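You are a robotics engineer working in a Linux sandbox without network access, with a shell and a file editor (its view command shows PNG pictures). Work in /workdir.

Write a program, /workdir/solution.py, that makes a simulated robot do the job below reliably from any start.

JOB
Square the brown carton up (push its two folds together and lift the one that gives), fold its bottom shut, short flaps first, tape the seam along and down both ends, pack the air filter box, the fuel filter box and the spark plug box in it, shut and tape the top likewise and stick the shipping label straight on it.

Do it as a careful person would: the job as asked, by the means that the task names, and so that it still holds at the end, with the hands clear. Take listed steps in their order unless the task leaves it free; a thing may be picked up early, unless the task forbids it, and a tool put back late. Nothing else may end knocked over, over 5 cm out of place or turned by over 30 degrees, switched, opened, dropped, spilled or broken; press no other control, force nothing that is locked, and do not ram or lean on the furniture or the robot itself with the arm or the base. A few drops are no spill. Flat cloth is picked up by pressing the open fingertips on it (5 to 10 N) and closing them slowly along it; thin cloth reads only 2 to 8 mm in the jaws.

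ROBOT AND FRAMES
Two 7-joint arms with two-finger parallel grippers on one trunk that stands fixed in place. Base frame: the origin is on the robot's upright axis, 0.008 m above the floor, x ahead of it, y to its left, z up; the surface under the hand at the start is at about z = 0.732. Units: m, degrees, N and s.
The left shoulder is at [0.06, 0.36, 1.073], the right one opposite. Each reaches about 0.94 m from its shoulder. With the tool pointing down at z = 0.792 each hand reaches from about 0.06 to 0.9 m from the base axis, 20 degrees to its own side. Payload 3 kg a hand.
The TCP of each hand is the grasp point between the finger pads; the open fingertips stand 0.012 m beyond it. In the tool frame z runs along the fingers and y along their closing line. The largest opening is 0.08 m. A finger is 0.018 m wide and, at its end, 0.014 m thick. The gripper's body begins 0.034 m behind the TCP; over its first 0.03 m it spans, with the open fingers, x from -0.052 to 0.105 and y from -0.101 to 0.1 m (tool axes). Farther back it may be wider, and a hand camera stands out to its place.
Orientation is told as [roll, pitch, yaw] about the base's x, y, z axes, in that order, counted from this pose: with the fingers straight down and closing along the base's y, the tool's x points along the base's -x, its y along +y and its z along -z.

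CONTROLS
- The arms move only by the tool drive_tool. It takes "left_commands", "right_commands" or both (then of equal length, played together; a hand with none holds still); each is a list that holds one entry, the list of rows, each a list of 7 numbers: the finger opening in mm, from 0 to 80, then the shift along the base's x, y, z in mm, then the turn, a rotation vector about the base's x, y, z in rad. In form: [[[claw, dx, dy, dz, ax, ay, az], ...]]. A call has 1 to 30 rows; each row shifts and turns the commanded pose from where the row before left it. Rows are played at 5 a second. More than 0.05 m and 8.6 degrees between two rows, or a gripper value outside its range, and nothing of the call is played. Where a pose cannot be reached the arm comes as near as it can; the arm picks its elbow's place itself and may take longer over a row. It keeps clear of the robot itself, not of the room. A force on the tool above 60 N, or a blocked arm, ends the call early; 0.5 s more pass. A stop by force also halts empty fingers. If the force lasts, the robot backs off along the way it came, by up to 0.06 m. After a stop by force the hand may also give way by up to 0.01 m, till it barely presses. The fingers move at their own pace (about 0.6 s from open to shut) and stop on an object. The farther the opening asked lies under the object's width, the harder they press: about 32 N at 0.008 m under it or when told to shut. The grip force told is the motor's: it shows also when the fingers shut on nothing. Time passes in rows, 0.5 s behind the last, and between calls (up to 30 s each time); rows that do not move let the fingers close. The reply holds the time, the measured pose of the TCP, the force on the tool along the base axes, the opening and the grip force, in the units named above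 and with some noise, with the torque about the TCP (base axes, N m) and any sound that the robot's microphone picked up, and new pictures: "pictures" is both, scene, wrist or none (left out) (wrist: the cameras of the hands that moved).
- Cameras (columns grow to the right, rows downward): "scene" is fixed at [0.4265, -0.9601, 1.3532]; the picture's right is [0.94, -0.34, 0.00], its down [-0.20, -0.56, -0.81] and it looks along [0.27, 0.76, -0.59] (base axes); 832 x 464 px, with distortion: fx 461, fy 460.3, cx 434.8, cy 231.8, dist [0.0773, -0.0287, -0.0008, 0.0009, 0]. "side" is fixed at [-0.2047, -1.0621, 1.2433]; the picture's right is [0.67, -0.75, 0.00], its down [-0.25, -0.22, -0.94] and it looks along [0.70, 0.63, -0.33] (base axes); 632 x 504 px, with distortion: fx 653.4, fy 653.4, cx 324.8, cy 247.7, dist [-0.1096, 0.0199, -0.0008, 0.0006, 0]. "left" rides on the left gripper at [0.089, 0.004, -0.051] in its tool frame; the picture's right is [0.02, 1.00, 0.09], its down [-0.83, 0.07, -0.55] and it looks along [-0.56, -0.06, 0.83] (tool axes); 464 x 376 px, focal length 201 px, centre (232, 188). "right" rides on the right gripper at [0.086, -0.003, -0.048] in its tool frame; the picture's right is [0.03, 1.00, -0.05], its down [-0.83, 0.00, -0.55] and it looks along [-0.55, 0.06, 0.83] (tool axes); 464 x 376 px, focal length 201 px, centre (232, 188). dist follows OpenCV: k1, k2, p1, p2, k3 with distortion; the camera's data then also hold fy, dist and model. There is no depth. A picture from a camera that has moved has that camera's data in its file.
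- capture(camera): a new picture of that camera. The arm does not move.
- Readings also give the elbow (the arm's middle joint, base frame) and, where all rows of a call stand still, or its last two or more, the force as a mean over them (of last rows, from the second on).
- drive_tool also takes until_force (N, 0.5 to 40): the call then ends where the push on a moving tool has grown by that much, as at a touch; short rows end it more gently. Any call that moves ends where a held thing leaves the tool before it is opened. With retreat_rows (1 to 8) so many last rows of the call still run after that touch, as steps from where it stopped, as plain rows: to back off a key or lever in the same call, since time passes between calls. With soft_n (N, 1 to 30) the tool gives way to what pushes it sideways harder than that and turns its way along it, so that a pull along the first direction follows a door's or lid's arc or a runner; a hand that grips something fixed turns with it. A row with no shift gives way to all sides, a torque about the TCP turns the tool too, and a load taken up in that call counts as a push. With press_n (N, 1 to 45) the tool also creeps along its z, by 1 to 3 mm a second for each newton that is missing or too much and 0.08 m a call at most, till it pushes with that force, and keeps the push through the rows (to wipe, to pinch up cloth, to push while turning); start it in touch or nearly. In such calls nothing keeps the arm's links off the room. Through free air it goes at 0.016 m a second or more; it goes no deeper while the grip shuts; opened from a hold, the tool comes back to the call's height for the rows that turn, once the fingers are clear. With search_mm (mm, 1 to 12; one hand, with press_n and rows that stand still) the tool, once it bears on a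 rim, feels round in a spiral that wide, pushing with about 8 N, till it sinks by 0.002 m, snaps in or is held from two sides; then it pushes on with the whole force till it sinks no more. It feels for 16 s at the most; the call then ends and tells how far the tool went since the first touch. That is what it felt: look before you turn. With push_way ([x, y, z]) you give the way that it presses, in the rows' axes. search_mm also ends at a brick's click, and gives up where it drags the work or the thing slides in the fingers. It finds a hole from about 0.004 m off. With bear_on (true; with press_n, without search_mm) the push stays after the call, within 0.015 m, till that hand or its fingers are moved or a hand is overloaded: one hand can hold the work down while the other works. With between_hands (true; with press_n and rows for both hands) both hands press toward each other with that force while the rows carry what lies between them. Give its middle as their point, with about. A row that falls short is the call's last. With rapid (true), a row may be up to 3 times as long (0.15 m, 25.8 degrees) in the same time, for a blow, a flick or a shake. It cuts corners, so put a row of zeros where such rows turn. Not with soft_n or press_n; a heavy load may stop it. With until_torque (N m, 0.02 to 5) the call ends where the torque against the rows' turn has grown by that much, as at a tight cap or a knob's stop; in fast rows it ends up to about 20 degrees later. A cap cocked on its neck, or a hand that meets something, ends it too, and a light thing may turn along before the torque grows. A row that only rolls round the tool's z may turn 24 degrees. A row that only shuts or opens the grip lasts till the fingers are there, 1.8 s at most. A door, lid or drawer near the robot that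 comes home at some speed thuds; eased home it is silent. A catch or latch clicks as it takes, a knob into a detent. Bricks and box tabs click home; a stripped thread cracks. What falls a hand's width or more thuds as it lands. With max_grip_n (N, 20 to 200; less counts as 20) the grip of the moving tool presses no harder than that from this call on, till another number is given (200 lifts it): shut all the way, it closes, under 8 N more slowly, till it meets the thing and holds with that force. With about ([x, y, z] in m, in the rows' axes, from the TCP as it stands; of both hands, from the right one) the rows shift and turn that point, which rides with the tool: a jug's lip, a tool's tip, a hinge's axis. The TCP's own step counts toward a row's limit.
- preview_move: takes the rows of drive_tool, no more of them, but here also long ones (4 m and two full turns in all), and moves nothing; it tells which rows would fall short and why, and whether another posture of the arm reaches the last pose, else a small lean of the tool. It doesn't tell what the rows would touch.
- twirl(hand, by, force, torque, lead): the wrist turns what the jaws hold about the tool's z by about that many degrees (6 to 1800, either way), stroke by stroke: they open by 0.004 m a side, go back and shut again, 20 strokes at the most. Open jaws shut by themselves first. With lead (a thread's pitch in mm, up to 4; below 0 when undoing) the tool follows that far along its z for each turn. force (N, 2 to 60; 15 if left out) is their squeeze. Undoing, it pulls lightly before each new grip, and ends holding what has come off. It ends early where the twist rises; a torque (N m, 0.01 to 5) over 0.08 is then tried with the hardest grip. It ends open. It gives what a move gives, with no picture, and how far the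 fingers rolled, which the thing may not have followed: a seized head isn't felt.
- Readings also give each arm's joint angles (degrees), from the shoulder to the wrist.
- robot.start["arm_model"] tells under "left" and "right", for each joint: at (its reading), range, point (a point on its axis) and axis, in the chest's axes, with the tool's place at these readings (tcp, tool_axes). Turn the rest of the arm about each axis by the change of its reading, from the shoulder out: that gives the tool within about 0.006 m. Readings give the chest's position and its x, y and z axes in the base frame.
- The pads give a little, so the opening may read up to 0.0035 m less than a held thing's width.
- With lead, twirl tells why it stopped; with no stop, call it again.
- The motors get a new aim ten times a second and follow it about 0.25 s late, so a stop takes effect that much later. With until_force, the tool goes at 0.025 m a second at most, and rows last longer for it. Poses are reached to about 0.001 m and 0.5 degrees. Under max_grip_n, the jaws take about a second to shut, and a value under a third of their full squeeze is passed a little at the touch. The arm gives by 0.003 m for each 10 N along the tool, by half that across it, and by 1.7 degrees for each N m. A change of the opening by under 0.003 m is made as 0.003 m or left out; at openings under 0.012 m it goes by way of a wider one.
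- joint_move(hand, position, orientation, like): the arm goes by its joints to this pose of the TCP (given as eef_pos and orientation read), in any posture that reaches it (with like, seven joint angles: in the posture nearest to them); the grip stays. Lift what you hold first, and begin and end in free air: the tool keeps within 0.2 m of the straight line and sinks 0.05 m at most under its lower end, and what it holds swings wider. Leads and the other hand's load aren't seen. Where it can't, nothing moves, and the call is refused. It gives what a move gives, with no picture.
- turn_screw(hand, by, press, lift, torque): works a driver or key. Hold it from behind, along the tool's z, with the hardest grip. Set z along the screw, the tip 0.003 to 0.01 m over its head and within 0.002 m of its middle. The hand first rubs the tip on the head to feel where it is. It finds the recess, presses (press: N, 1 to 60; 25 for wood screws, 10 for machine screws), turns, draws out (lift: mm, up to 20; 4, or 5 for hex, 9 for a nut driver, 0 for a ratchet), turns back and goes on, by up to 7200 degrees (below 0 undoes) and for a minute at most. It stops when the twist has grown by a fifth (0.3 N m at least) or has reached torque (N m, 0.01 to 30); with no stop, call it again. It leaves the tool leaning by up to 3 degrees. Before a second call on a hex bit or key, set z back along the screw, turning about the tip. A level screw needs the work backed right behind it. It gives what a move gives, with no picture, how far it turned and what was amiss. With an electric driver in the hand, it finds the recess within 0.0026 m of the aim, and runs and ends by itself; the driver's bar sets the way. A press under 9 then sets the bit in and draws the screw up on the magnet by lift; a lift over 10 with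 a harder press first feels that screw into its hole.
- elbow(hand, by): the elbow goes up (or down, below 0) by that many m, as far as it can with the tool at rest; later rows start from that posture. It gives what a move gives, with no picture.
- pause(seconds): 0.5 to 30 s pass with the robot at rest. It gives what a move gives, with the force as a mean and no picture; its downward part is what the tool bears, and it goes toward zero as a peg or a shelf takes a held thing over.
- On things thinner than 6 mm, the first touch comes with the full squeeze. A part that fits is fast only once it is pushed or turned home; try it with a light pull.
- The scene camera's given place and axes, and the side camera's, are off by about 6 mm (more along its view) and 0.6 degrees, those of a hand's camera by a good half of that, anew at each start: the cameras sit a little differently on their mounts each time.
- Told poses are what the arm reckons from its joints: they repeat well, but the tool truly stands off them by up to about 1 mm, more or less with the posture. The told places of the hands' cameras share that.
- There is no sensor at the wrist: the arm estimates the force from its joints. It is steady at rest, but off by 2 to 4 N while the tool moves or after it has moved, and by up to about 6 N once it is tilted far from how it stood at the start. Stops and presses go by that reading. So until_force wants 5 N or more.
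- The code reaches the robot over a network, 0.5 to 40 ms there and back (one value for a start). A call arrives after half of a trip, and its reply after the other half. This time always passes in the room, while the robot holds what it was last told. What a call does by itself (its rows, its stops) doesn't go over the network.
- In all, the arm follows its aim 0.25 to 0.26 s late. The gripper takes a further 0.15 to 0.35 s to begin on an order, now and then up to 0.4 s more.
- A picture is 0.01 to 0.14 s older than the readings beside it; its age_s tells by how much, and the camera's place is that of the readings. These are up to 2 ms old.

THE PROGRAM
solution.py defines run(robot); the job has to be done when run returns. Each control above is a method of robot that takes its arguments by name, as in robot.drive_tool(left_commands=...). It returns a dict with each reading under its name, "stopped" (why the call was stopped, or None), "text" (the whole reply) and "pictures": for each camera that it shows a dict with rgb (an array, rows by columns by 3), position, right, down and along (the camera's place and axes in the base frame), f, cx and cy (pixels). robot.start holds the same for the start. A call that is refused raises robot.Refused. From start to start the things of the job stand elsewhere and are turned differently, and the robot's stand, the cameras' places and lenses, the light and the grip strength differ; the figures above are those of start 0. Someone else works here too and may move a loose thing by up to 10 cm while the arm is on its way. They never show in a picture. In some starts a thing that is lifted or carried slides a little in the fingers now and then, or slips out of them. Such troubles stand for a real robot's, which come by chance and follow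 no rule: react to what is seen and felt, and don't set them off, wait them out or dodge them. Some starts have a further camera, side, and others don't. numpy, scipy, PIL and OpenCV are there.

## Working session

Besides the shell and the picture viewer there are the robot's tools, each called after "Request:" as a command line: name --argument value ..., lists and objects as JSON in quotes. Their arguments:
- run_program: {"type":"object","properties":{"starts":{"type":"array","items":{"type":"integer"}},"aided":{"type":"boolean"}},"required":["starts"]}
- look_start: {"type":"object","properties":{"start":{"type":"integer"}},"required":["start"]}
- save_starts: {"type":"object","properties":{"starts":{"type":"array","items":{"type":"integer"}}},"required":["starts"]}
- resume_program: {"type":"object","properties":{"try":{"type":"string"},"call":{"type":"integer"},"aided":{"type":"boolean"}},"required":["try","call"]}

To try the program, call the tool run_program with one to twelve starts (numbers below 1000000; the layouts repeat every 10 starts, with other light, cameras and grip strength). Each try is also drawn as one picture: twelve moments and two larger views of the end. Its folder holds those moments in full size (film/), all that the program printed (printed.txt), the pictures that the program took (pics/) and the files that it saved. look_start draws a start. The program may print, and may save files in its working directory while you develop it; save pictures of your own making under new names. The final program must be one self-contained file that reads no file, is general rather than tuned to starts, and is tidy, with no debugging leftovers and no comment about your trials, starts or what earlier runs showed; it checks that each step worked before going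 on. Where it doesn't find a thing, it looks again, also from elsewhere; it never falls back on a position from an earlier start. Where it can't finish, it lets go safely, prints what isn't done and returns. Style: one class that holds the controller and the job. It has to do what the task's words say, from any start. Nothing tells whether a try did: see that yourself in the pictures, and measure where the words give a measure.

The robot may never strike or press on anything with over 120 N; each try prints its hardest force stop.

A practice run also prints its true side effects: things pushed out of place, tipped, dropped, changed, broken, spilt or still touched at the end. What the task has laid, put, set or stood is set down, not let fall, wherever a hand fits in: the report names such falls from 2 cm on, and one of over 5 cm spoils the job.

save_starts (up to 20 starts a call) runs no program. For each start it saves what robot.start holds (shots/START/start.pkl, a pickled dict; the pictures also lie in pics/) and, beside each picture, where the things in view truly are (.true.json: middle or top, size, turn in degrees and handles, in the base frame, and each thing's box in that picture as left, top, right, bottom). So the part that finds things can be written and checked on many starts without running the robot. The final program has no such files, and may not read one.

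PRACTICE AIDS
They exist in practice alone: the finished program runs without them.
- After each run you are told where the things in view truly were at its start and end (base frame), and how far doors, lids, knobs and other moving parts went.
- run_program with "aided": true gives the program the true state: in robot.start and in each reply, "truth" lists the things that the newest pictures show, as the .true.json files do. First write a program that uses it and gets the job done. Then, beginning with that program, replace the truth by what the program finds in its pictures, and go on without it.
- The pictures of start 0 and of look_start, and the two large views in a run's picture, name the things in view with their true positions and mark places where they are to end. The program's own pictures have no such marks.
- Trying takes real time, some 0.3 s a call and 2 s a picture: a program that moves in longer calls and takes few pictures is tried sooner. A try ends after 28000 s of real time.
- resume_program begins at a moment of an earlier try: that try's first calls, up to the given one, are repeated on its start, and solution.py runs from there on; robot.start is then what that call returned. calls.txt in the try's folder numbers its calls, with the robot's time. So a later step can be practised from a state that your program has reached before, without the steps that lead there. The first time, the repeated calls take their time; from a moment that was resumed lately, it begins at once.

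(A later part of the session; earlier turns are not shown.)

```bash
cd /workdir && cat src/d_control.py src/e_seeing.py
```

```text
class CartonPacker:
    """The controller and the job. A step that fails raises RuntimeError."""

    def __init__(self, robot):
        self.robot = robot
        self.reading = robot.start
        self.heard = ''
        self.aimed = {hand: (*self.pose(hand), 80) for hand in HANDS}
        self.mount = {hand: within(inverse(self.pose(hand)), camera_pose(robot.start['pictures'][hand])) for hand in HANDS}
        self.camera_error = {hand: np.zeros(6) for hand in HANDS}
        self.balance = {}
        self.held, self.squeezes = {}, {'gun': 0}
        self.table = 0.74
        self.table_edges = []
        self.frames, self.boxes, self.homes = {}, {}, {}
        self.forms = {'carton': [FLAT_ANGLE], 'gun': [], 'feeder': [], 'label': [], 'board': [], **{name: [1, 0] for name in GOODS}}
        self.stances = dict.fromkeys(self.forms, 0)
        self.middle = 0
        self.flaws = []
        self.squaring_place = self.work_place = self.gun_rest = self.swept = None

    # ------------------------------------------------------------ readings

    def call(self, control, **arguments):
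        try:
            reply = getattr(self.robot, control)(**arguments)
        except self.robot.Refused as refusal:
            raise RuntimeError(f'{control} was refused: {refusal}') from None
        if 'left_eef_pos' in reply:
            self.reading = reply
        self.heard += ' '.join(line for line in reply['text'].splitlines() if 'heard' in line)
        return reply

    def pose(self, hand):
        turned = Rotation.from_euler('xyz', self.reading[hand + '_orientation'], degrees=True)
        return np.array(self.reading[hand + '_eef_pos']), turned.as_matrix() @ TOOL_DOWN

    def joints(self, hand):
        return np.radians(self.reading[hand + '_joint angles'])

    def force(self, hand):
        return np.array(self.reading[hand + '_ft_force'])

    def torque(self, hand):
        return np.array(self.reading[hand + '_ft_torque'])

    def gap(self, hand):
        return self.reading[hand + '_finger_gap']

    # ------------------------------------------------------------ motion

    def move(self, paths, step=0.04, swing=8.0, hold=0, slack=0.014, **options):
        """Takes the hands through their waypoints together. Returns whether a guard stopped them."""
        rows = {hand: [] for hand in paths}
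        aimed = dict(self.aimed)
        for i in range(max(map(len, paths.values()))):
            goals = {hand: path[min(i, len(path) - 1)] for hand, path in paths.items()}
            legs = {hand: (goal[0] - aimed[hand][0], rotvec(goal[1] @ aimed[hand][1].T)) for hand, goal in goals.items()}
            count = int(np.ceil(max(max(np.linalg.norm(shift) / step, np.degrees(np.linalg.norm(spin)) / swing, 1)
                                    for shift, spin in legs.values()) - 1e-6))
            for hand, (shift, spin) in legs.items():
                aimed[hand] = (*goals[hand], aimed[hand][2])[:3]
                rows[hand] += [np.r_[aimed[hand][2], shift * 1000 / count, spin / count].tolist()] * count
        for hand in paths:
            rows[hand] += [[float(aimed[hand][2])] + [0.0] * 6] * hold
        self.aimed = aimed
        for first in range(0, len(rows[hand]), 30):
            reply = self.call('drive_tool', **{h + '_commands': [rows[h][first:first + 30]] for h in paths}, **options)
            why = reply['stopped']
            for hand in HANDS:
                if why or hand + ' hand out of reach' in reply['text']:
                    self.aimed = {**self.aimed, hand: (*self.pose(hand), aimed[hand][2])}
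            if why and 'left the tool' in why:
                self.lose_load()
                raise RuntimeError('it slipped out of the fingers')
            if why and 'until_force' in options and 'limit' not in why:
                return True
            if why:
                raise RuntimeError(why.split(' (the readings')[0])
        for hand in paths:
            if apart(self.aimed[hand], aimed[hand]) > slack:
                raise RuntimeError(f'the {hand} hand fell short of its aim')
        return False

    def lose_load(self):
        """What was held is taken to lie under the hand until it is found again."""
        for hand, (name, grip) in self.held.items():
            self.note(name, self.resting(name, place_of(within(self.pose(hand), inverse(grip)))))
        self.held = {}

    def nudge(self, hand, by, **options):
        return self.move({hand: [shifted(self.aimed[hand], by)]}, **options)

    def grip(self, hand, opening, force=200):
        self.move({hand: [opened(self.aimed[hand], opening)]}, hold=2, max_grip_n=force)

    def obstacles(self, *left_out):
        return [box for name, boxes in self.boxes.items() if name not in left_out for box in boxes]

    def arm(self, hand, joints):
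        """The spheres of an arm with what it holds, for each row of joints."""
        load = ()
        if hand in self.held:
            name, grip = self.held[hand]
            load = np.vstack([filled(within(inverse(grip), box)) for box in self.model(name, self.forms[name])[2]])
        return arm_spheres(hand, joints, self.aimed[hand][2], load)

    def raised(self, hand, pose, level):
        """The pose lifted to a level, and drawn toward the shoulder as far as reach asks."""
        if level <= pose[0][2]:
            return pose
        lifted = shifted(pose, (level - pose[0][2]) * Z)
        choices = [shifted(lifted, unit((SHOULDER[hand] - pose[0]) * LEVEL) * d) for d in np.arange(0, 0.13, 0.01)]
        return choices[np.argmax(np.isfinite(easiest(hand, choices)[1]))]

    def route(self, hand, path):
        """The lowest way to the start of a path that is clear, or else the clearest, and its distance from the other arm."""
        now, other = self.joints(hand), self.arm(OTHER[hand], self.joints(OTHER[hand])[None])[0]
        obstacles = self.obstacles(*[name for name, _ in self.held.values()])
        wound = (now[6] - np.clip(now[6], JOINT_LOW[6] + 0.6, JOINT_HIGH[6] - 0.6)) * (hand not in self.held)
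        start = within(self.aimed[hand], (0 * X, joint_turn(SIDE[hand] * wound, 2), self.aimed[hand][2]))

        def way(leave, arrive):
            up, over = self.raised(hand, start, leave), self.raised(hand, path[0], arrive)
            begin = now if leave <= self.aimed[hand][0][2] else first_posture(hand, [up], now, other, 10)
            joints = np.linspace(begin, first_posture(hand, [over] + path, now, other), 25)
            spheres, (places, axes) = self.arm(hand, joints), arm_frames(hand, joints)[1]
            if hand in self.held:
                sag = (np.linspace(up[0], over[0], 25) - places) * Z
                places, spheres[..., :3] = places + sag, spheres[..., :3] + sag[:, None]
            distance = separation(np.vstack([*spheres, spheres[-1] + np.r_[path[0][0] - over[0], 0]]), other)
            room = min(clearance(spheres, obstacles), (spheres[..., 2] - spheres[..., 3]).min() - self.table + 0.01)
            return min(room, 0.025) + min(distance, 0.025), distance, up, list(zip(places, axes))[3:-1:3] + [over], joints[-1]

        levels, ways = self.table + np.r_[0, np.arange(0.12, 0.5, 0.04)], []
        for level in levels:
            ways.append(way(level, level))
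            if ways[-1][0] == 0.05:
                break
        top = np.argmax([merit for merit, *_ in ways])
        lower = (way(*ends) for low in levels[:top] for ends in ((levels[top], low), (low, levels[top])) if hand in self.held)
        return next((choice for choice in lower if choice[0] >= ways[top][0]), ways[top])[1:]

    def travel(self, hand, path, beside=False):
        """Goes through free air to the start of a path. The other arm makes way, unless it is at work."""
        path = [(*path[i], self.aimed[hand][2])[:3] for i in np.unique(np.linspace(0, len(path) - 1, 5).astype(int))]
        distance, up, across, posture = self.route(hand, path)
        for aside in () if beside or OTHER[hand] in self.held else (0.42, 0.7):
            if distance < 0.05:
                self.retire(OTHER[hand], aside)
                distance, up, across, posture = self.route(hand, path)
        if up[0][2] > self.aimed[hand][0][2] + 0.001:
            self.move({hand: [up]}, slack=0.06)
        if hand in self.held or apart(up, across[-1]) < 0.05 or not self.swing_to(hand, across[-1], posture):
            if distance < 0:
                raise RuntimeError('the arms are in each other\'s way')
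            self.move({hand: across if apart(up, across[-1]) > 0.05 else across[-1:]}, step=0.025)
        if apart(self.aimed[hand], path[0]) > 0.0001 or self.aimed[hand][2] != path[0][2]:
            self.move({hand: [path[0]]})

    def swing_to(self, hand, pose, posture):
        angles = Rotation.from_matrix(pose[1] @ TOOL_DOWN).as_euler('xyz', degrees=True)
        try:
            reply = self.call('joint_move', hand=hand, position=pose[0].tolist(), orientation=angles.tolist(),
                              like=np.degrees(posture).tolist())
        except RuntimeError:
            return False
        self.aimed[hand] = opened(self.pose(hand) if reply['stopped'] else pose, self.aimed[hand][2])
        if reply['stopped']:
            raise RuntimeError(reply['stopped'])
        return True

    def travel_both(self, paths):
        self.travel('left', paths['left'])
        self.travel('right', paths['right'], beside=True)
        self.confirm_carton()

    def retire(self, hand, aside=0.42):
        self.travel(hand, [(np.array([0.45, aside * SIDE[hand], 1.04]), TOOL_DOWN, 80)], beside=True)

    # ------------------------------------------------------------ seeing

    def picture(self, hand):
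        picture = self.call('capture', camera=hand)['pictures'][hand]
        return self.developed(dict(picture, hand=hand, told=camera_pose(picture), tool=self.pose(hand),
                                   gap=self.gap(hand), other=self.joints(OTHER[hand])))

    def developed(self, view):
        """The view with what is known of its camera's place and colours applied."""
        hand = view['hand']
        gain, offset = self.balance.get(hand, (1, 0))
        view = dict(view, camera=corrected(view['told'], self.camera_error[hand]), smooth=view['rgb'].astype(np.float32),
                    tones=(tones(view['rgb']) * gain + offset).astype(np.float32))
        return dict(view, free=unhidden(view, arm_spheres(OTHER[hand], view['other'][None])[0]))

    def view_from(self, hand, eye, target, body=None):
        """A view of a target from as near to a place as the arm gets, with the hand on the given side of its camera."""
        home = unit((SHOULDER[hand] - eye) * LEVEL)
        if body is None:
            body = home if unit(target - eye)[2] < -0.9 else (target - eye) * LEVEL
        poses = []
        for place in eye + np.arange(0, 0.4, 0.02)[:, None] * home:
            camera = aim(target - place, np.cross(body, target - place)) @ turn(X, -11)
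            poses.append(opened(within((place, camera), inverse(self.mount[hand])), 80))
        joints, strain = easiest(hand, poses)
        tight = np.array([max(0.02 - clearance(spheres, self.obstacles()), 0) for spheres in arm_spheres(hand, joints)])
        self.travel(hand, [poses[np.argmin(strain + (tight / 0.01) ** 2 + 0.15 * np.arange(len(poses)))]])
        return self.picture(hand)

    def balance_colours(self, views):
        """Scales each camera's tones so that the table and the card read the same in both."""
        places = GRID[(np.abs(GRID[..., 0] - 0.77) < 0.17) & (np.abs(GRID[..., 1] + 0.27) < 0.55)][::5] + self.table * Z
        for hand in HANDS:
            values = np.vstack([sample(tones(view['rgb']), pixels)[sample(view['free'], pixels) > 0.99]
                                for view in views if view['hand'] == hand for pixels in [project(view, places)]])
            table = np.median(values[values[:, 0] < np.percentile(values[:, 0], 45)], axis=0)
            warm = values[values[:, 0] > table[0] + 0.5]
            card = np.median(warm[warm[:, 0] >= np.percentile(warm[:, 0], 25)], axis=0) if len(warm) > 50 else table + 0.95 * X
            gain = np.array([0.95 / (card[0] - table[0])] * 2 + [1])
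            middle = np.r_[(table + card)[:2] / 2, table[2]]
            self.balance[hand] = gain, [0.14, 0.06, 0] - gain * middle
        return [self.developed(view) for view in views]

    def find_table_edges(self, views):
        """The front, left and right edges, each as (inward normal, offset)."""
        chart = footprints(views, 'table', [self.table])
        chart[footprints(views, 'card', [self.table]) > 0] = 0

        def edge(yaw, cells):
            normal = turn(Z, yaw) @ X
            depth = np.round(GRID[cells] @ normal / CELL).astype(int)
            behind = np.cumsum(np.bincount(depth - depth.min(), chart[cells])[::-1])[::-1]
            return behind.max(), yaw, normal, (depth.min() + behind.argmax()) * CELL

        middle = (GRID[..., 0] < 0.85) & (np.abs(GRID[..., 1] + 0.25) < 0.45)
        _, yaw, normal, offset = max((edge(yaw, middle) for yaw in np.arange(-30, 30.1, 0.5)), key=lambda e: e[0])
        strip = np.abs(GRID @ normal - offset - 0.17) < 0.15
        self.table_edges = [(normal, offset), edge(yaw - 90, strip & (GRID[..., 1] > -0.2))[2:],
                            edge(yaw + 90, strip & (GRID[..., 1] < -0.2))[2:]]

    def inset(self, points):
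        """How far inside the table's edges the points lie."""
        return np.min([points @ normal - offset for normal, offset in self.table_edges], axis=0)

    def model(self, name, form):
        """The colour of a thing, the parts of it that have that colour, and the room that it takes.

        The form of a box is its scale and how far it is dented, that of the carton the angle of its walls and its upper flaps.
        A thing's stance is 0 while it lies flat, 1 on its edge and 2 on its end.
        """
        if name == 'feeder':
            return 'white', [WAITING_LABEL], [WAITING_LABEL, FEEDER_BODY]
        if name == 'label':
            return 'white', [LABEL_SHEET], [HANGING_LABEL]
        if name == 'board':
            return 'pale', [BOARD_FACE], [BOARD_FACE]
        if name == 'gun' and self.stances[name]:
            return 'tape', *[[within(GUN_ON_EDGE, part) for part in parts] for parts in ([GUN_HANDLE, *GUN_TAPE], GUN_BODY)]
        if name == 'gun':
            return 'red', GUN_RED_PARTS, GUN_BODY
        if name in GOODS:
            box = block((GOODS[name] * form[0] - form[1] * Y)[[[0, 1, 2], [0, 2, 1], [1, 2, 0]][self.stances[name]]])
            return name, [box], [box]
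        panels = standing_carton(self.middle, form[0], form[1:]) if self.middle else lying_carton(form[0])
        return 'card', panels, panels

    def note(self, name, frame, form=None):
        self.frames[name] = frame
        self.forms[name] = np.array(self.forms[name] if form is None else form, float)
        self.boxes[name] = [within(frame, box) for box in self.model(name, self.forms[name])[2]]

    def search(self, name, views):
        """The rough x, y and yaw of a thing anywhere on the table, and how clearly it shows."""
        on_table = (self.inset(GRID) > -0.02) & (GRID @ self.table_edges[0][0] - self.table_edges[0][1] < 0.7)
        colour, parts, _ = self.model(name, self.forms[name])

        def chart(colour, *heights):
            return footprints(views, colour, self.table + np.array(heights))

        if name == 'feeder':
            white, dark = chart('white', FEEDER[2]), chart('dark', FEEDER[2])
            rim = [block((0.1, 0.016, 0), LABEL_OVERHANG, y) for y in (-0.05, 0.05)]
            return best_place(lambda yaw: on_table * (mean_under(white, stencil(parts, yaw))
                                                      + mean_under(dark, stencil(rim, yaw))) / 2, np.arange(-90, 90, 6))
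        if name == 'board':
            pale, table = chart('pale', 0), chart('table', 0)
            foot, before = ([block((0.02, 0.42, 0), x)] for x in (0.01, -0.01))
            beside = [block((0.02, 0.03, 0), 0.01, y) for y in (-0.23, 0.23)]
            return best_place(lambda yaw: on_table * (2 * mean_under(pale, stencil(foot, yaw)) + sum(
                mean_under(table, stencil(zone, yaw)) for zone in (before, beside))) / 4, np.arange(-45, 46, 2))
        points = np.vstack([corners(box) for box in parts])
        if name == 'gun':
            shows, yaws = chart(colour, 0.048), np.arange(-180, 180, 5)
            if self.stances[name]:
                parts = [block((0.126, 0.028, 0), 0.005), block((0.16, 0.048, 0), 0.16)]
        else:
            if name == 'carton' and self.middle:
                points = points[points[:, 2] < self.middle + LID]
                points[:, :2] = np.clip(points[:, :2], [-END_WALL, -SIDE_WALL], [END_WALL, SIDE_WALL])
            shows, yaws = chart(colour, 0.003, points[:, 2].max()), np.arange(-180, 0, 4 if name == 'carton' else 7.5)
            parts = [block(np.ptp(points, axis=0), *(points.min(0) + points.max(0))[:2] / 2)]
        return best_place(lambda yaw: on_table * stands_out(shows, parts, yaw), yaws)

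    def in_carton(self, place):
        return self.middle == LID and (np.abs((place[:2] - self.frames['carton'][0][:2]) @ self.frames['carton'][1][:2, :2]) < [END_WALL, SIDE_WALL]).all()

    def resting(self, name, place):
        """The frame of a thing that lies at an x, y and yaw: on the table, on the lid, in the carton or on a box in it."""
        level = self.table
        if name == 'label' and self.in_carton(place):
            level += 2 * LID
        elif name in GOODS and self.in_carton(place):
            under = [box for other in list(GOODS)[:list(GOODS).index(name)] for box in self.boxes[other]
                     if clearance(np.r_[place[:2], box[0][2], 0], [box]) < 0]
            level = max([level + 2 * CARD] + [middle[2] + half[2] for middle, _, half in under])
        return level_frame(*place, level)

    def shape(self, name, values):
        frame = self.resting(name, values[:3])
        return [within(frame, box) for box in self.model(name, values[3:3 + len(self.forms[name])])[1]]

    def fit(self, name, views, place):
        """The share of a thing's outline that the views show near a place, its stance, and the place and form that fit."""
        form = self.forms[name]
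        freedom = [5, 20, 20, 20, 20] if name not in GOODS else [0.002, 0.001] if name in self.homes else [0.05, 0.0001]
        spread = [0.02, 0.02, 10, *freedom[:len(form)]]
        values, share, _ = fit_outline(views, lambda values: self.shape(name, values), self.model(name, form)[0], [*place, *form], spread)
        return share * (name not in GOODS or abs(values[3] - 1) < 0.18), self.stances[name], values

    def locate(self, name, views):
        """Fits a thing to the views: as it lay last, or else as it shows best. Returns whether it was found."""
        last, stance = self.frames.get(name), self.stances[name]
        fits = [self.fit(name, views, place_of(last)) if last else (0, stance, None)]
        for self.stances[name] in STANCES.get(name, [0]) if fits[0][0] < 0.8 else ():
            place, score = self.search(name, views)
            if last and name in ('carton', 'label', *GOODS):
                place[2] = wrap(place[2], place_of(last)[2], 180)
            if score > 0.2:
                fits.append(self.fit(name, views, place))
        share, found, values = max(fits, key=lambda fit: fit[0] + 0.05 * (fit is fits[0]) + 0.05 * (fit[1] == stance))
        self.stances[name] = found if share > 0.5 else stance
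        if share > 0.5:
            self.note(name, self.resting(name, values[:3]), values[3:])
        return share > 0.5

    def check_grip(self, hand, views):
        """Sees how a thing truly lies between the fingers, where it can slide and swing."""
        name, grip = self.held[hand]
        colour, parts = ('tape', GUN_TAPE) if name == 'gun' else self.model(name, self.forms[name])[:2]

        def slipped(values):
            return grip[0] + [values[0], 0, values[1]], turn(Y, values[2]) @ grip[1], grip[2]

        def shape(values):
            return [within(within(self.pose(hand), inverse(slipped(values))), part) for part in parts]

        spread = [0.015, 0.002 if name == 'gun' else 0.008, 10]
        values, share, _ = max((fit_outline(views, shape, colour, [0, 0, swing], spread, (24, 14, 7, 4, 3)) for swing in (0, -15, 15)),
                               key=lambda fit: fit[1] - abs(fit[0][2]) / 100)
        if share < 0.3:
            raise RuntimeError(f'the {name} does not show in the hand')
        self.held[hand] = name, slipped(values)

    def overview(self, shift=0.0):
        """Views of the whole table from above."""
        eyes = [(hand, np.array([0.7 - abs(shift), y + shift, 1.16]))
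                for hand, y in (('right', -0.66), ('left', 0.0), ('left', 0.3), ('right', -0.33))]
        return [self.view_from(hand, eye, eye + 0.2 * X - Z) for hand, eye in eyes]

    def flanking_views(self, name):
        """A view of a thing's last place from either side."""
        middle = np.mean([box[0] for box in self.boxes[name]], axis=0)
        return [self.view_from(hand, middle + [-0.12, 0.22 * SIDE[hand], 0.25], middle) for hand in HANDS]

    def find(self, name, views=None):
        """Looks for a thing in the given views, then round its last place, then over the whole table."""
        if not (views and self.locate(name, views)
                or name in self.frames and self.locate(name, self.flanking_views(name))
                or any(self.locate(name, self.overview(shift)) for shift in (0.06, -0.1))):
            raise RuntimeError(f'the {name} is not to be found')

    def find_all(self, views):
        self.find_table_edges(views)
        for name in THINGS:
            self.find(name, views)

    def confirm_carton(self):
        """Checks from where the hands stand that the carton has not been moved while they were on their way."""
        share, _, values = self.fit('carton', [self.picture(hand) for hand in HANDS], place_of(self.frames['carton']))
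        if share < 0.3 or apart(self.resting('carton', values[:3]), self.frames['carton']) > 0.015:
            self.find('carton')
            raise RuntimeError('the carton is not where it was')

    def calibrate_cameras(self):
        """Finds how the cameras truly sit on the hands, from views of the flat carton."""
        frame, views = self.frames['carton'], []
        for hand in HANDS:
            end = frame[0] + frame[1] @ X * (WIDTH / 2 - 0.1 * SIDE[hand])
            for eye, body in (((-0.03, 0, 0.34), (-1, 0.3, 0)), ((-0.08, 0.04, 0.2), (1, 0, 0)), ((-0.02, 0.15, 0.15), (0, -1, 0))):
                mirror = np.array([1, SIDE[hand], 1])
                views.append(self.view_from(hand, end + eye * mirror, end, body * mirror))

        def camera(view, values):
            return corrected(view['told'], values[4:].reshape(2, 6)[HANDS.index(view['hand'])])

        self.find('carton', views[3:4])
        values, share, _ = fit_outline(views, lambda values: self.shape('carton', values), 'card',
                                       [*place_of(self.frames['carton']), FLAT_ANGLE, *np.zeros(12)],
                                       [0.02, 0.02, 5, 0.5] + ([0.005] * 3 + [0.007] * 3) * 2, (28, 16, 9, 5, 3, 3), camera)
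        if share < 0.6:
            raise RuntimeError('the views of the carton do not agree')
        self.camera_error = dict(zip(HANDS, values[4:].reshape(2, 6)))
        self.note('carton', level_frame(*values[:3], self.table), values[3:4])
```

```bash
cd /workdir && cat src/f_planning.py src/g_handling.py
```

```text
    # ------------------------------------------------------------ planning

    def burden(self, frame, paths, room, footing):
        """How hard some work is at a place, and the spheres that it sweeps there."""
        swept, strain = [placed_spheres(frame, room)], 0
        for hand, path in placed(frame, paths).items():
            joints, strains = easiest(hand, path, 40)
            strain = max(strain, min(strains.max(), 10 + np.isinf(strains).sum()))
            swept.append(arm_spheres(hand, joints[np.isfinite(strains)]).reshape(-1, 4))
        swept = np.vstack(swept)
        tight = max(0.03 - clearance(swept, self.obstacles('carton', *GOODS)), 0)
        overhang = max(0.005 - self.inset(corners(within(frame, footing))).min(), 0)
        return strain + (tight / 0.02) ** 2 + (overhang / 0.025) ** 2, swept

    def best_place_for(self, work, places, reluctance):
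        """The place that suits some work best: the best of the given ones, and then of those next to it."""
        def cost(place):
            return self.burden(level_frame(*place, self.table), *work)[0] + reluctance(place)

        best = min(places, key=cost)
        for steps in ((0.015, 0.025, 5), (0.007, 0.012, 2.5)):
            best = min((np.add(best, np.multiply(steps, way)) for way in itertools.product((0, -1, 1), repeat=3)), key=cost)
        return level_frame(*best, self.table)

    def choose_places(self):
        """Where the carton is squared up and where it is closed: within reach of both arms and clear of all that stays."""
        squaring, closing = squaring_work(), closing_work()
        now, flat = self.frames['carton'], filled(FLAT_CARTON, 0.006)
        fixed = self.obstacles('carton', *GOODS)
        room = min(clearance(placed_spheres(now, flat), fixed), 0.015)

        def slide(place):
            return np.vstack([placed_spheres(blend(now, level_frame(*place, self.table), share), flat) for share in (0.2, 0.5, 1)])

        def sliding(place):
            far = np.linalg.norm((np.array(place) - place_of(now)) / (0.5, 0.5, 60))
            return far + 0.3 * (far > 0.001) + (max(room - clearance(slide(place), fixed), 0) / 0.006) ** 2

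        self.work_place = self.best_place_for(closing, itertools.product((0.62, 0.65, 0.68), np.arange(-0.25, 0.16, 0.05), (-20, -10)),
                                              lambda place: (place[1] + 0.08) ** 2 * 8 + ((place[2] + 14) / 25) ** 2)
        places = itertools.product((0.64, 0.68, 0.72), np.arange(-0.2, 0.21, 0.05), (-105, -93, -81, -69))
        self.squaring_place = self.best_place_for(squaring, [place_of(now), *places], sliding)
        self.swept = np.vstack([self.burden(self.work_place, *closing)[1], self.burden(self.squaring_place, *squaring)[1],
                                slide(place_of(self.squaring_place))])
        self.swept = self.swept[self.swept[:, 2] - self.swept[:, 3] < self.table + 0.09]

    def grips(self, name):
        """The ways to take a thing, as (hand, waypoint in its frame, reluctance); those without reluctance suit its use."""
        middle, _, half = self.model(name, self.forms[name])[1][0]
        if name == 'gun':
            return [('right', shifted(gun_grip(lean, tilt), (middle[2] - GUN_HEIGHT) * Z), abs(lean - 8) / 100 + abs(tilt) / 40)
                    for lean in (8, -15, 30) for tilt in (0, -15, 15, -24, 24, -32, 32)]
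        return [(hand, box_grip(2 * half, way, lean), abs(lean - 27) / 200) for hand in HANDS for way in (1, -1) for lean in (27, 0, 45)]

    def handiness(self, name, frame):
        """The cost of the easiest grip on a thing that lies at a place."""
        return self.grip_costs(self.grips(name), frame, self.obstacles(name)).min()

    def grip_costs(self, grips, frame, obstacles):
        """How hard each grip is for a thing that lies at a place."""
        costs = []
        for hand, grip, reluctance in grips:
            point = within(frame, grip)
            joints, strain = easiest(hand, [point, shifted(point, 0.05 * Z)], 60)
            spheres = arm_spheres(hand, joints, grip[2])
            room = min(clearance(spheres, obstacles), (spheres[:, :-4, 2] - spheres[:, :-4, 3]).min() - self.table)
            costs.append(strain.max() + reluctance + (max(0.01 - room, 0) / 0.01) ** 2)
        return np.array(costs)

    def release(self, name, hand, grip, frame):
        """How hard it is to set a thing down at a place, and the tool's pose there. What doesn't lie flat is tipped over."""
        body = np.vstack([corners(box) for box in self.model(name, self.forms[name])[2]]) - grip[0]
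        tilts = (0, -15, 15, -24, 24) if not self.stances[name] else (-38,) if name == 'gun' else (-44, 44)
        grips = [(hand, shifted(settled(grip, tilt), -(grip[0][2] + (body @ turn(X, tilt)[2]).min()) * Z), abs(tilt) / 20) for tilt in tilts]
        costs = self.grip_costs(grips, frame, self.obstacles(name))
        return costs.min(), grips[costs.argmin()][1]

    def free_places(self, near, radius):
        """Places on the table that are free so far around, the nearest first."""
        places = GRID[::6, ::6].reshape(-1, 3) + self.table * Z
        places = places[(self.inset(places) > radius) & (places[:, 0] < 0.9)]
        return (place for place in places[np.argsort(np.linalg.norm(places - near, axis=1))]
                if clearance(np.r_[place, radius], self.obstacles()) > 0)

    def awkwardness(self, name, frame):
        """How badly a place suits a thing that has to stay out of the way and be taken later."""
        boxes = [within(frame, box) for box in self.model(name, self.forms[name])[2]]
        inside = self.inset(np.vstack([corners(box) for box in boxes])).min()
        cost = (max(0.02 - min(clearance(self.swept, boxes), inside + 0.01), 0) / 0.012) ** 2
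        if cost > 4:
            return cost
        later = [within(self.work_place, box) for box in standing_carton(LID, 90, (-55, 0, -55, 0))]
        proper = [grip for grip in self.grips(name) if not grip[2]]
        return cost + min(self.grip_costs(proper, frame, self.obstacles(name, 'carton') + later).min(), 4)

    def handy_place(self, name):
        """A place near by where a box can be gripped, and that it can slide to."""
        now, own = self.frames[name], filled(self.model(name, self.forms[name])[2][0])

        def cost(shift):
            way = np.vstack([placed_spheres(shifted(now, share * shift), own) for share in (0.4, 0.7, 1)])
            room = min(clearance(way, self.obstacles(name)), self.inset(way[:, :3]).min())
            return (max(self.handiness(name, shifted(now, share * shift)) for share in (0.8, 1))
                    + (max(0.02 - room, 0) / 0.012) ** 2 + 3 * np.linalg.norm(shift))

        return shifted(now, min((far * turn(Z, yaw) @ X for far in (0.04, 0.07, 0.1, 0.14) for yaw in range(0, 360, 15)), key=cost))

    def parking_place(self, name):
        """A good place for a thing that it can be carried to from where it lies."""
        grips, others, now = self.grips(name), self.obstacles(name), self.frames[name]
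        here = self.grip_costs(grips, now, others)
        usable = np.argsort(here)[:8]
        own = np.vstack([filled(box) for box in self.model(name, self.forms[name])[2]])
        best = np.inf, now
        for place in self.free_places(now[0], 0.0 if name == 'gun' else 0.04):
            far = 2 * np.linalg.norm(place - now[0])
            if far + here.min() > best[0]:
                break
            for yaw in np.arange(-90, 91, 30):
                frame = place, turn(Z, yaw) @ now[1]
                cost = far + abs(yaw) / 600 + (max(0.03 - clearance(placed_spheres(frame, own), others), 0) / 0.012) ** 2
                cost += self.awkwardness(name, frame) if cost < min(best[0], 4) else np.inf
                if cost + here.min() < min(best[0], 6):
                    there = self.grip_costs([(grips[i][0], settled(grips[i][1]), 0) for i in usable], frame, others)
                    best = min(best, (cost + np.maximum(here[usable], there).min(), frame), key=lambda choice: choice[0])
        return best[1]

    # ------------------------------------------------------------ handling

    def touch(self, hand, way, force=6):
        """Moves on till the tool meets something, and returns where it stands then."""
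        if not self.nudge(hand, way, step=0.003, until_force=force):
            raise RuntimeError(f'the {hand} hand felt nothing')
        self.nudge(hand, 0.001 * unit(way), hold=1)
        return self.pose(hand)[0]

    def take(self, name, bias):
        """Grips a thing and lifts it; a bias adds to the cost of each way to take it. Returns the hand.

        The jaws shut to about 4 mm under a box's width, which holds it without crushing it.
        """
        width = 2000 * self.model(name, self.forms[name])[1][0][2][1]
        self.squeezes.setdefault(name, 0.974 * width - 2.3)
        for _ in range(5):
            grips = self.grips(name)
            costs = self.grip_costs(grips, self.frames[name], self.obstacles(name)) + [bias(*grip) for grip in grips]
            if costs.min() > 6:
                raise RuntimeError(f'the {name} cannot be got at')
            hand, grip, _ = grips[costs.argmin()]
            planned = within(self.frames[name], grip)
            self.travel(hand, [opened(self.raised(hand, planned, planned[0][2] + 0.09), 80), planned])
            self.find(name, [self.picture(hand)])
            grip = self.grips(name)[costs.argmin()][1]
            goal = within(self.frames[name], grip)
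            if apart(goal, planned) < 0.025 and apart(goal, self.aimed[hand]) < 0.16:
                break
        self.move({hand: [shifted(goal, 0.03 * Z)]})
        if self.move({hand: [goal]}, until_force=10):
            raise RuntimeError(f'the fingers met something over the {name}')
        self.grip(hand, self.squeezes[name], 200 if name == 'gun' else 20)
        if self.reading[hand + '_grasp_force'] < 1 or not 0.6 * width < 1000 * self.gap(hand) < width + 22:
            raise RuntimeError(f'the fingers missed the {name}')
        self.held[hand] = name, settled(grip)
        self.homes.setdefault(name, self.frames[name])
        self.nudge(hand, 0.025 * Z, step=0.01)
        return hand

    def put(self, hand, frame):
        """Sets what a hand holds down on the table, and looks where it has come to lie."""
        name, grip = self.held[hand]
        goal = opened(within(frame, self.release(name, hand, grip, frame)[1]), self.aimed[hand][2])
        self.travel(hand, [shifted(goal, 0.03 * Z), goal])
        self.move({hand: [shifted(goal, -0.001 * Z)]}, step=0.004, until_force=8)
        self.let_go(hand, 80 if self.stances[name] else grip[2])
        self.note(name, frame)
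        away = shifted(self.aimed[hand], 0.015 * Z - 0.025 * goal[1][:, 2])
        self.move({hand: [away, opened(self.raised(hand, away, goal[0][2] + 0.09), 80)]}, hold=1)
        self.find(name, [self.picture(hand)])

    def let_go(self, hand, opening):
        del self.held[hand]
        self.grip(hand, opening)

    def drag(self, name, goal, presses, force):
        """Slides a thing toward a place under the fingertips of one hand, unless it has been moved meanwhile."""
        now = self.frames[name]
        hand, press, _ = presses[sum(self.grip_costs(presses, frame, self.obstacles(name)) for frame in (now, goal)).argmin()]
        self.find(name, [self.view_from(hand, within(now, press)[0] + 0.26 * Z, within(now, press)[0])])
        if apart(now, self.frames[name]) > 0.03:
            return False
        path = [within(blend(self.frames[name], goal, share), press) for share in np.linspace(0, 1, 6)]
        self.travel(hand, [shifted(path[0], 0.02 * Z)] + path)
        depth = self.touch(hand, -0.03 * Z, force)[2] - path[0][0][2] - 0.002
        self.move({hand: [shifted(point, depth * Z) for point in path]}, step=0.01, swing=2)
        self.nudge(hand, 0.04 * Z, step=0.01)
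        self.note(name, goal)
        self.find(name, [self.view_from(hand, path[-1][0] + 0.26 * Z, path[-1][0])])
        return True

    def relocate(self, name, frame):
        self.put(self.take(name, lambda hand, grip, _: self.release(name, hand, grip, frame)[0]), frame)

    def park(self, name):
        """Sees to it that a thing lies flat, out of the way and handy."""
        self.find(name)
        for _ in range(5):
            now = self.frames[name]
            if name in GOODS and self.handiness(name, now) > 0.8:
                goal = self.handy_place(name)
                self.drag(name, goal, box_presses(self.boxes[name][0][2], unit(goal[0] - now[0]) @ now[1]), 5)
                continue
            awkward = self.awkwardness(name, now)
            better = self.parking_place(name) if awkward > 0.8 else now
            if not self.stances[name] and self.awkwardness(name, better) > awkward - 0.4:
                return
            self.relocate(name, better)

    def back_off(self):
        """Draws the hands back and up. A box or the gun is put back, or else lowered till it rests on something."""
        for hand in HANDS:
            with contextlib.suppress(RuntimeError):
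                if self.aimed[hand][2] in self.squeezes.values() and hand not in self.held:
                    self.grip(hand, min(1000 * self.gap(hand) + 20, 80))
                self.nudge(hand, 0.02 * Z - 0.04 * self.aimed[hand][1][:, 2], step=0.015)
        for hand in [hand for hand, (name, _) in self.held.items() if name != 'label']:
            with contextlib.suppress(RuntimeError):
                self.put(hand, self.frames[self.held[hand][0]])
            if hand in self.held:
                with contextlib.suppress(RuntimeError):
                    self.nudge(hand, (self.table - self.aimed[hand][0][2]) * Z, until_force=7)
            if hand in self.held:
                self.let_go(hand, 70)

    def attempt(self, step, *arguments, tries=4):
        """Each step begins by looking, so one that fails is begun again."""
        for left in reversed(range(tries)):
            try:
                return step(*arguments)
            except RuntimeError as trouble:
                print(f'{step.__name__}: {trouble}')
                self.back_off()
                if not left:
                    raise RuntimeError(trouble) from None
```

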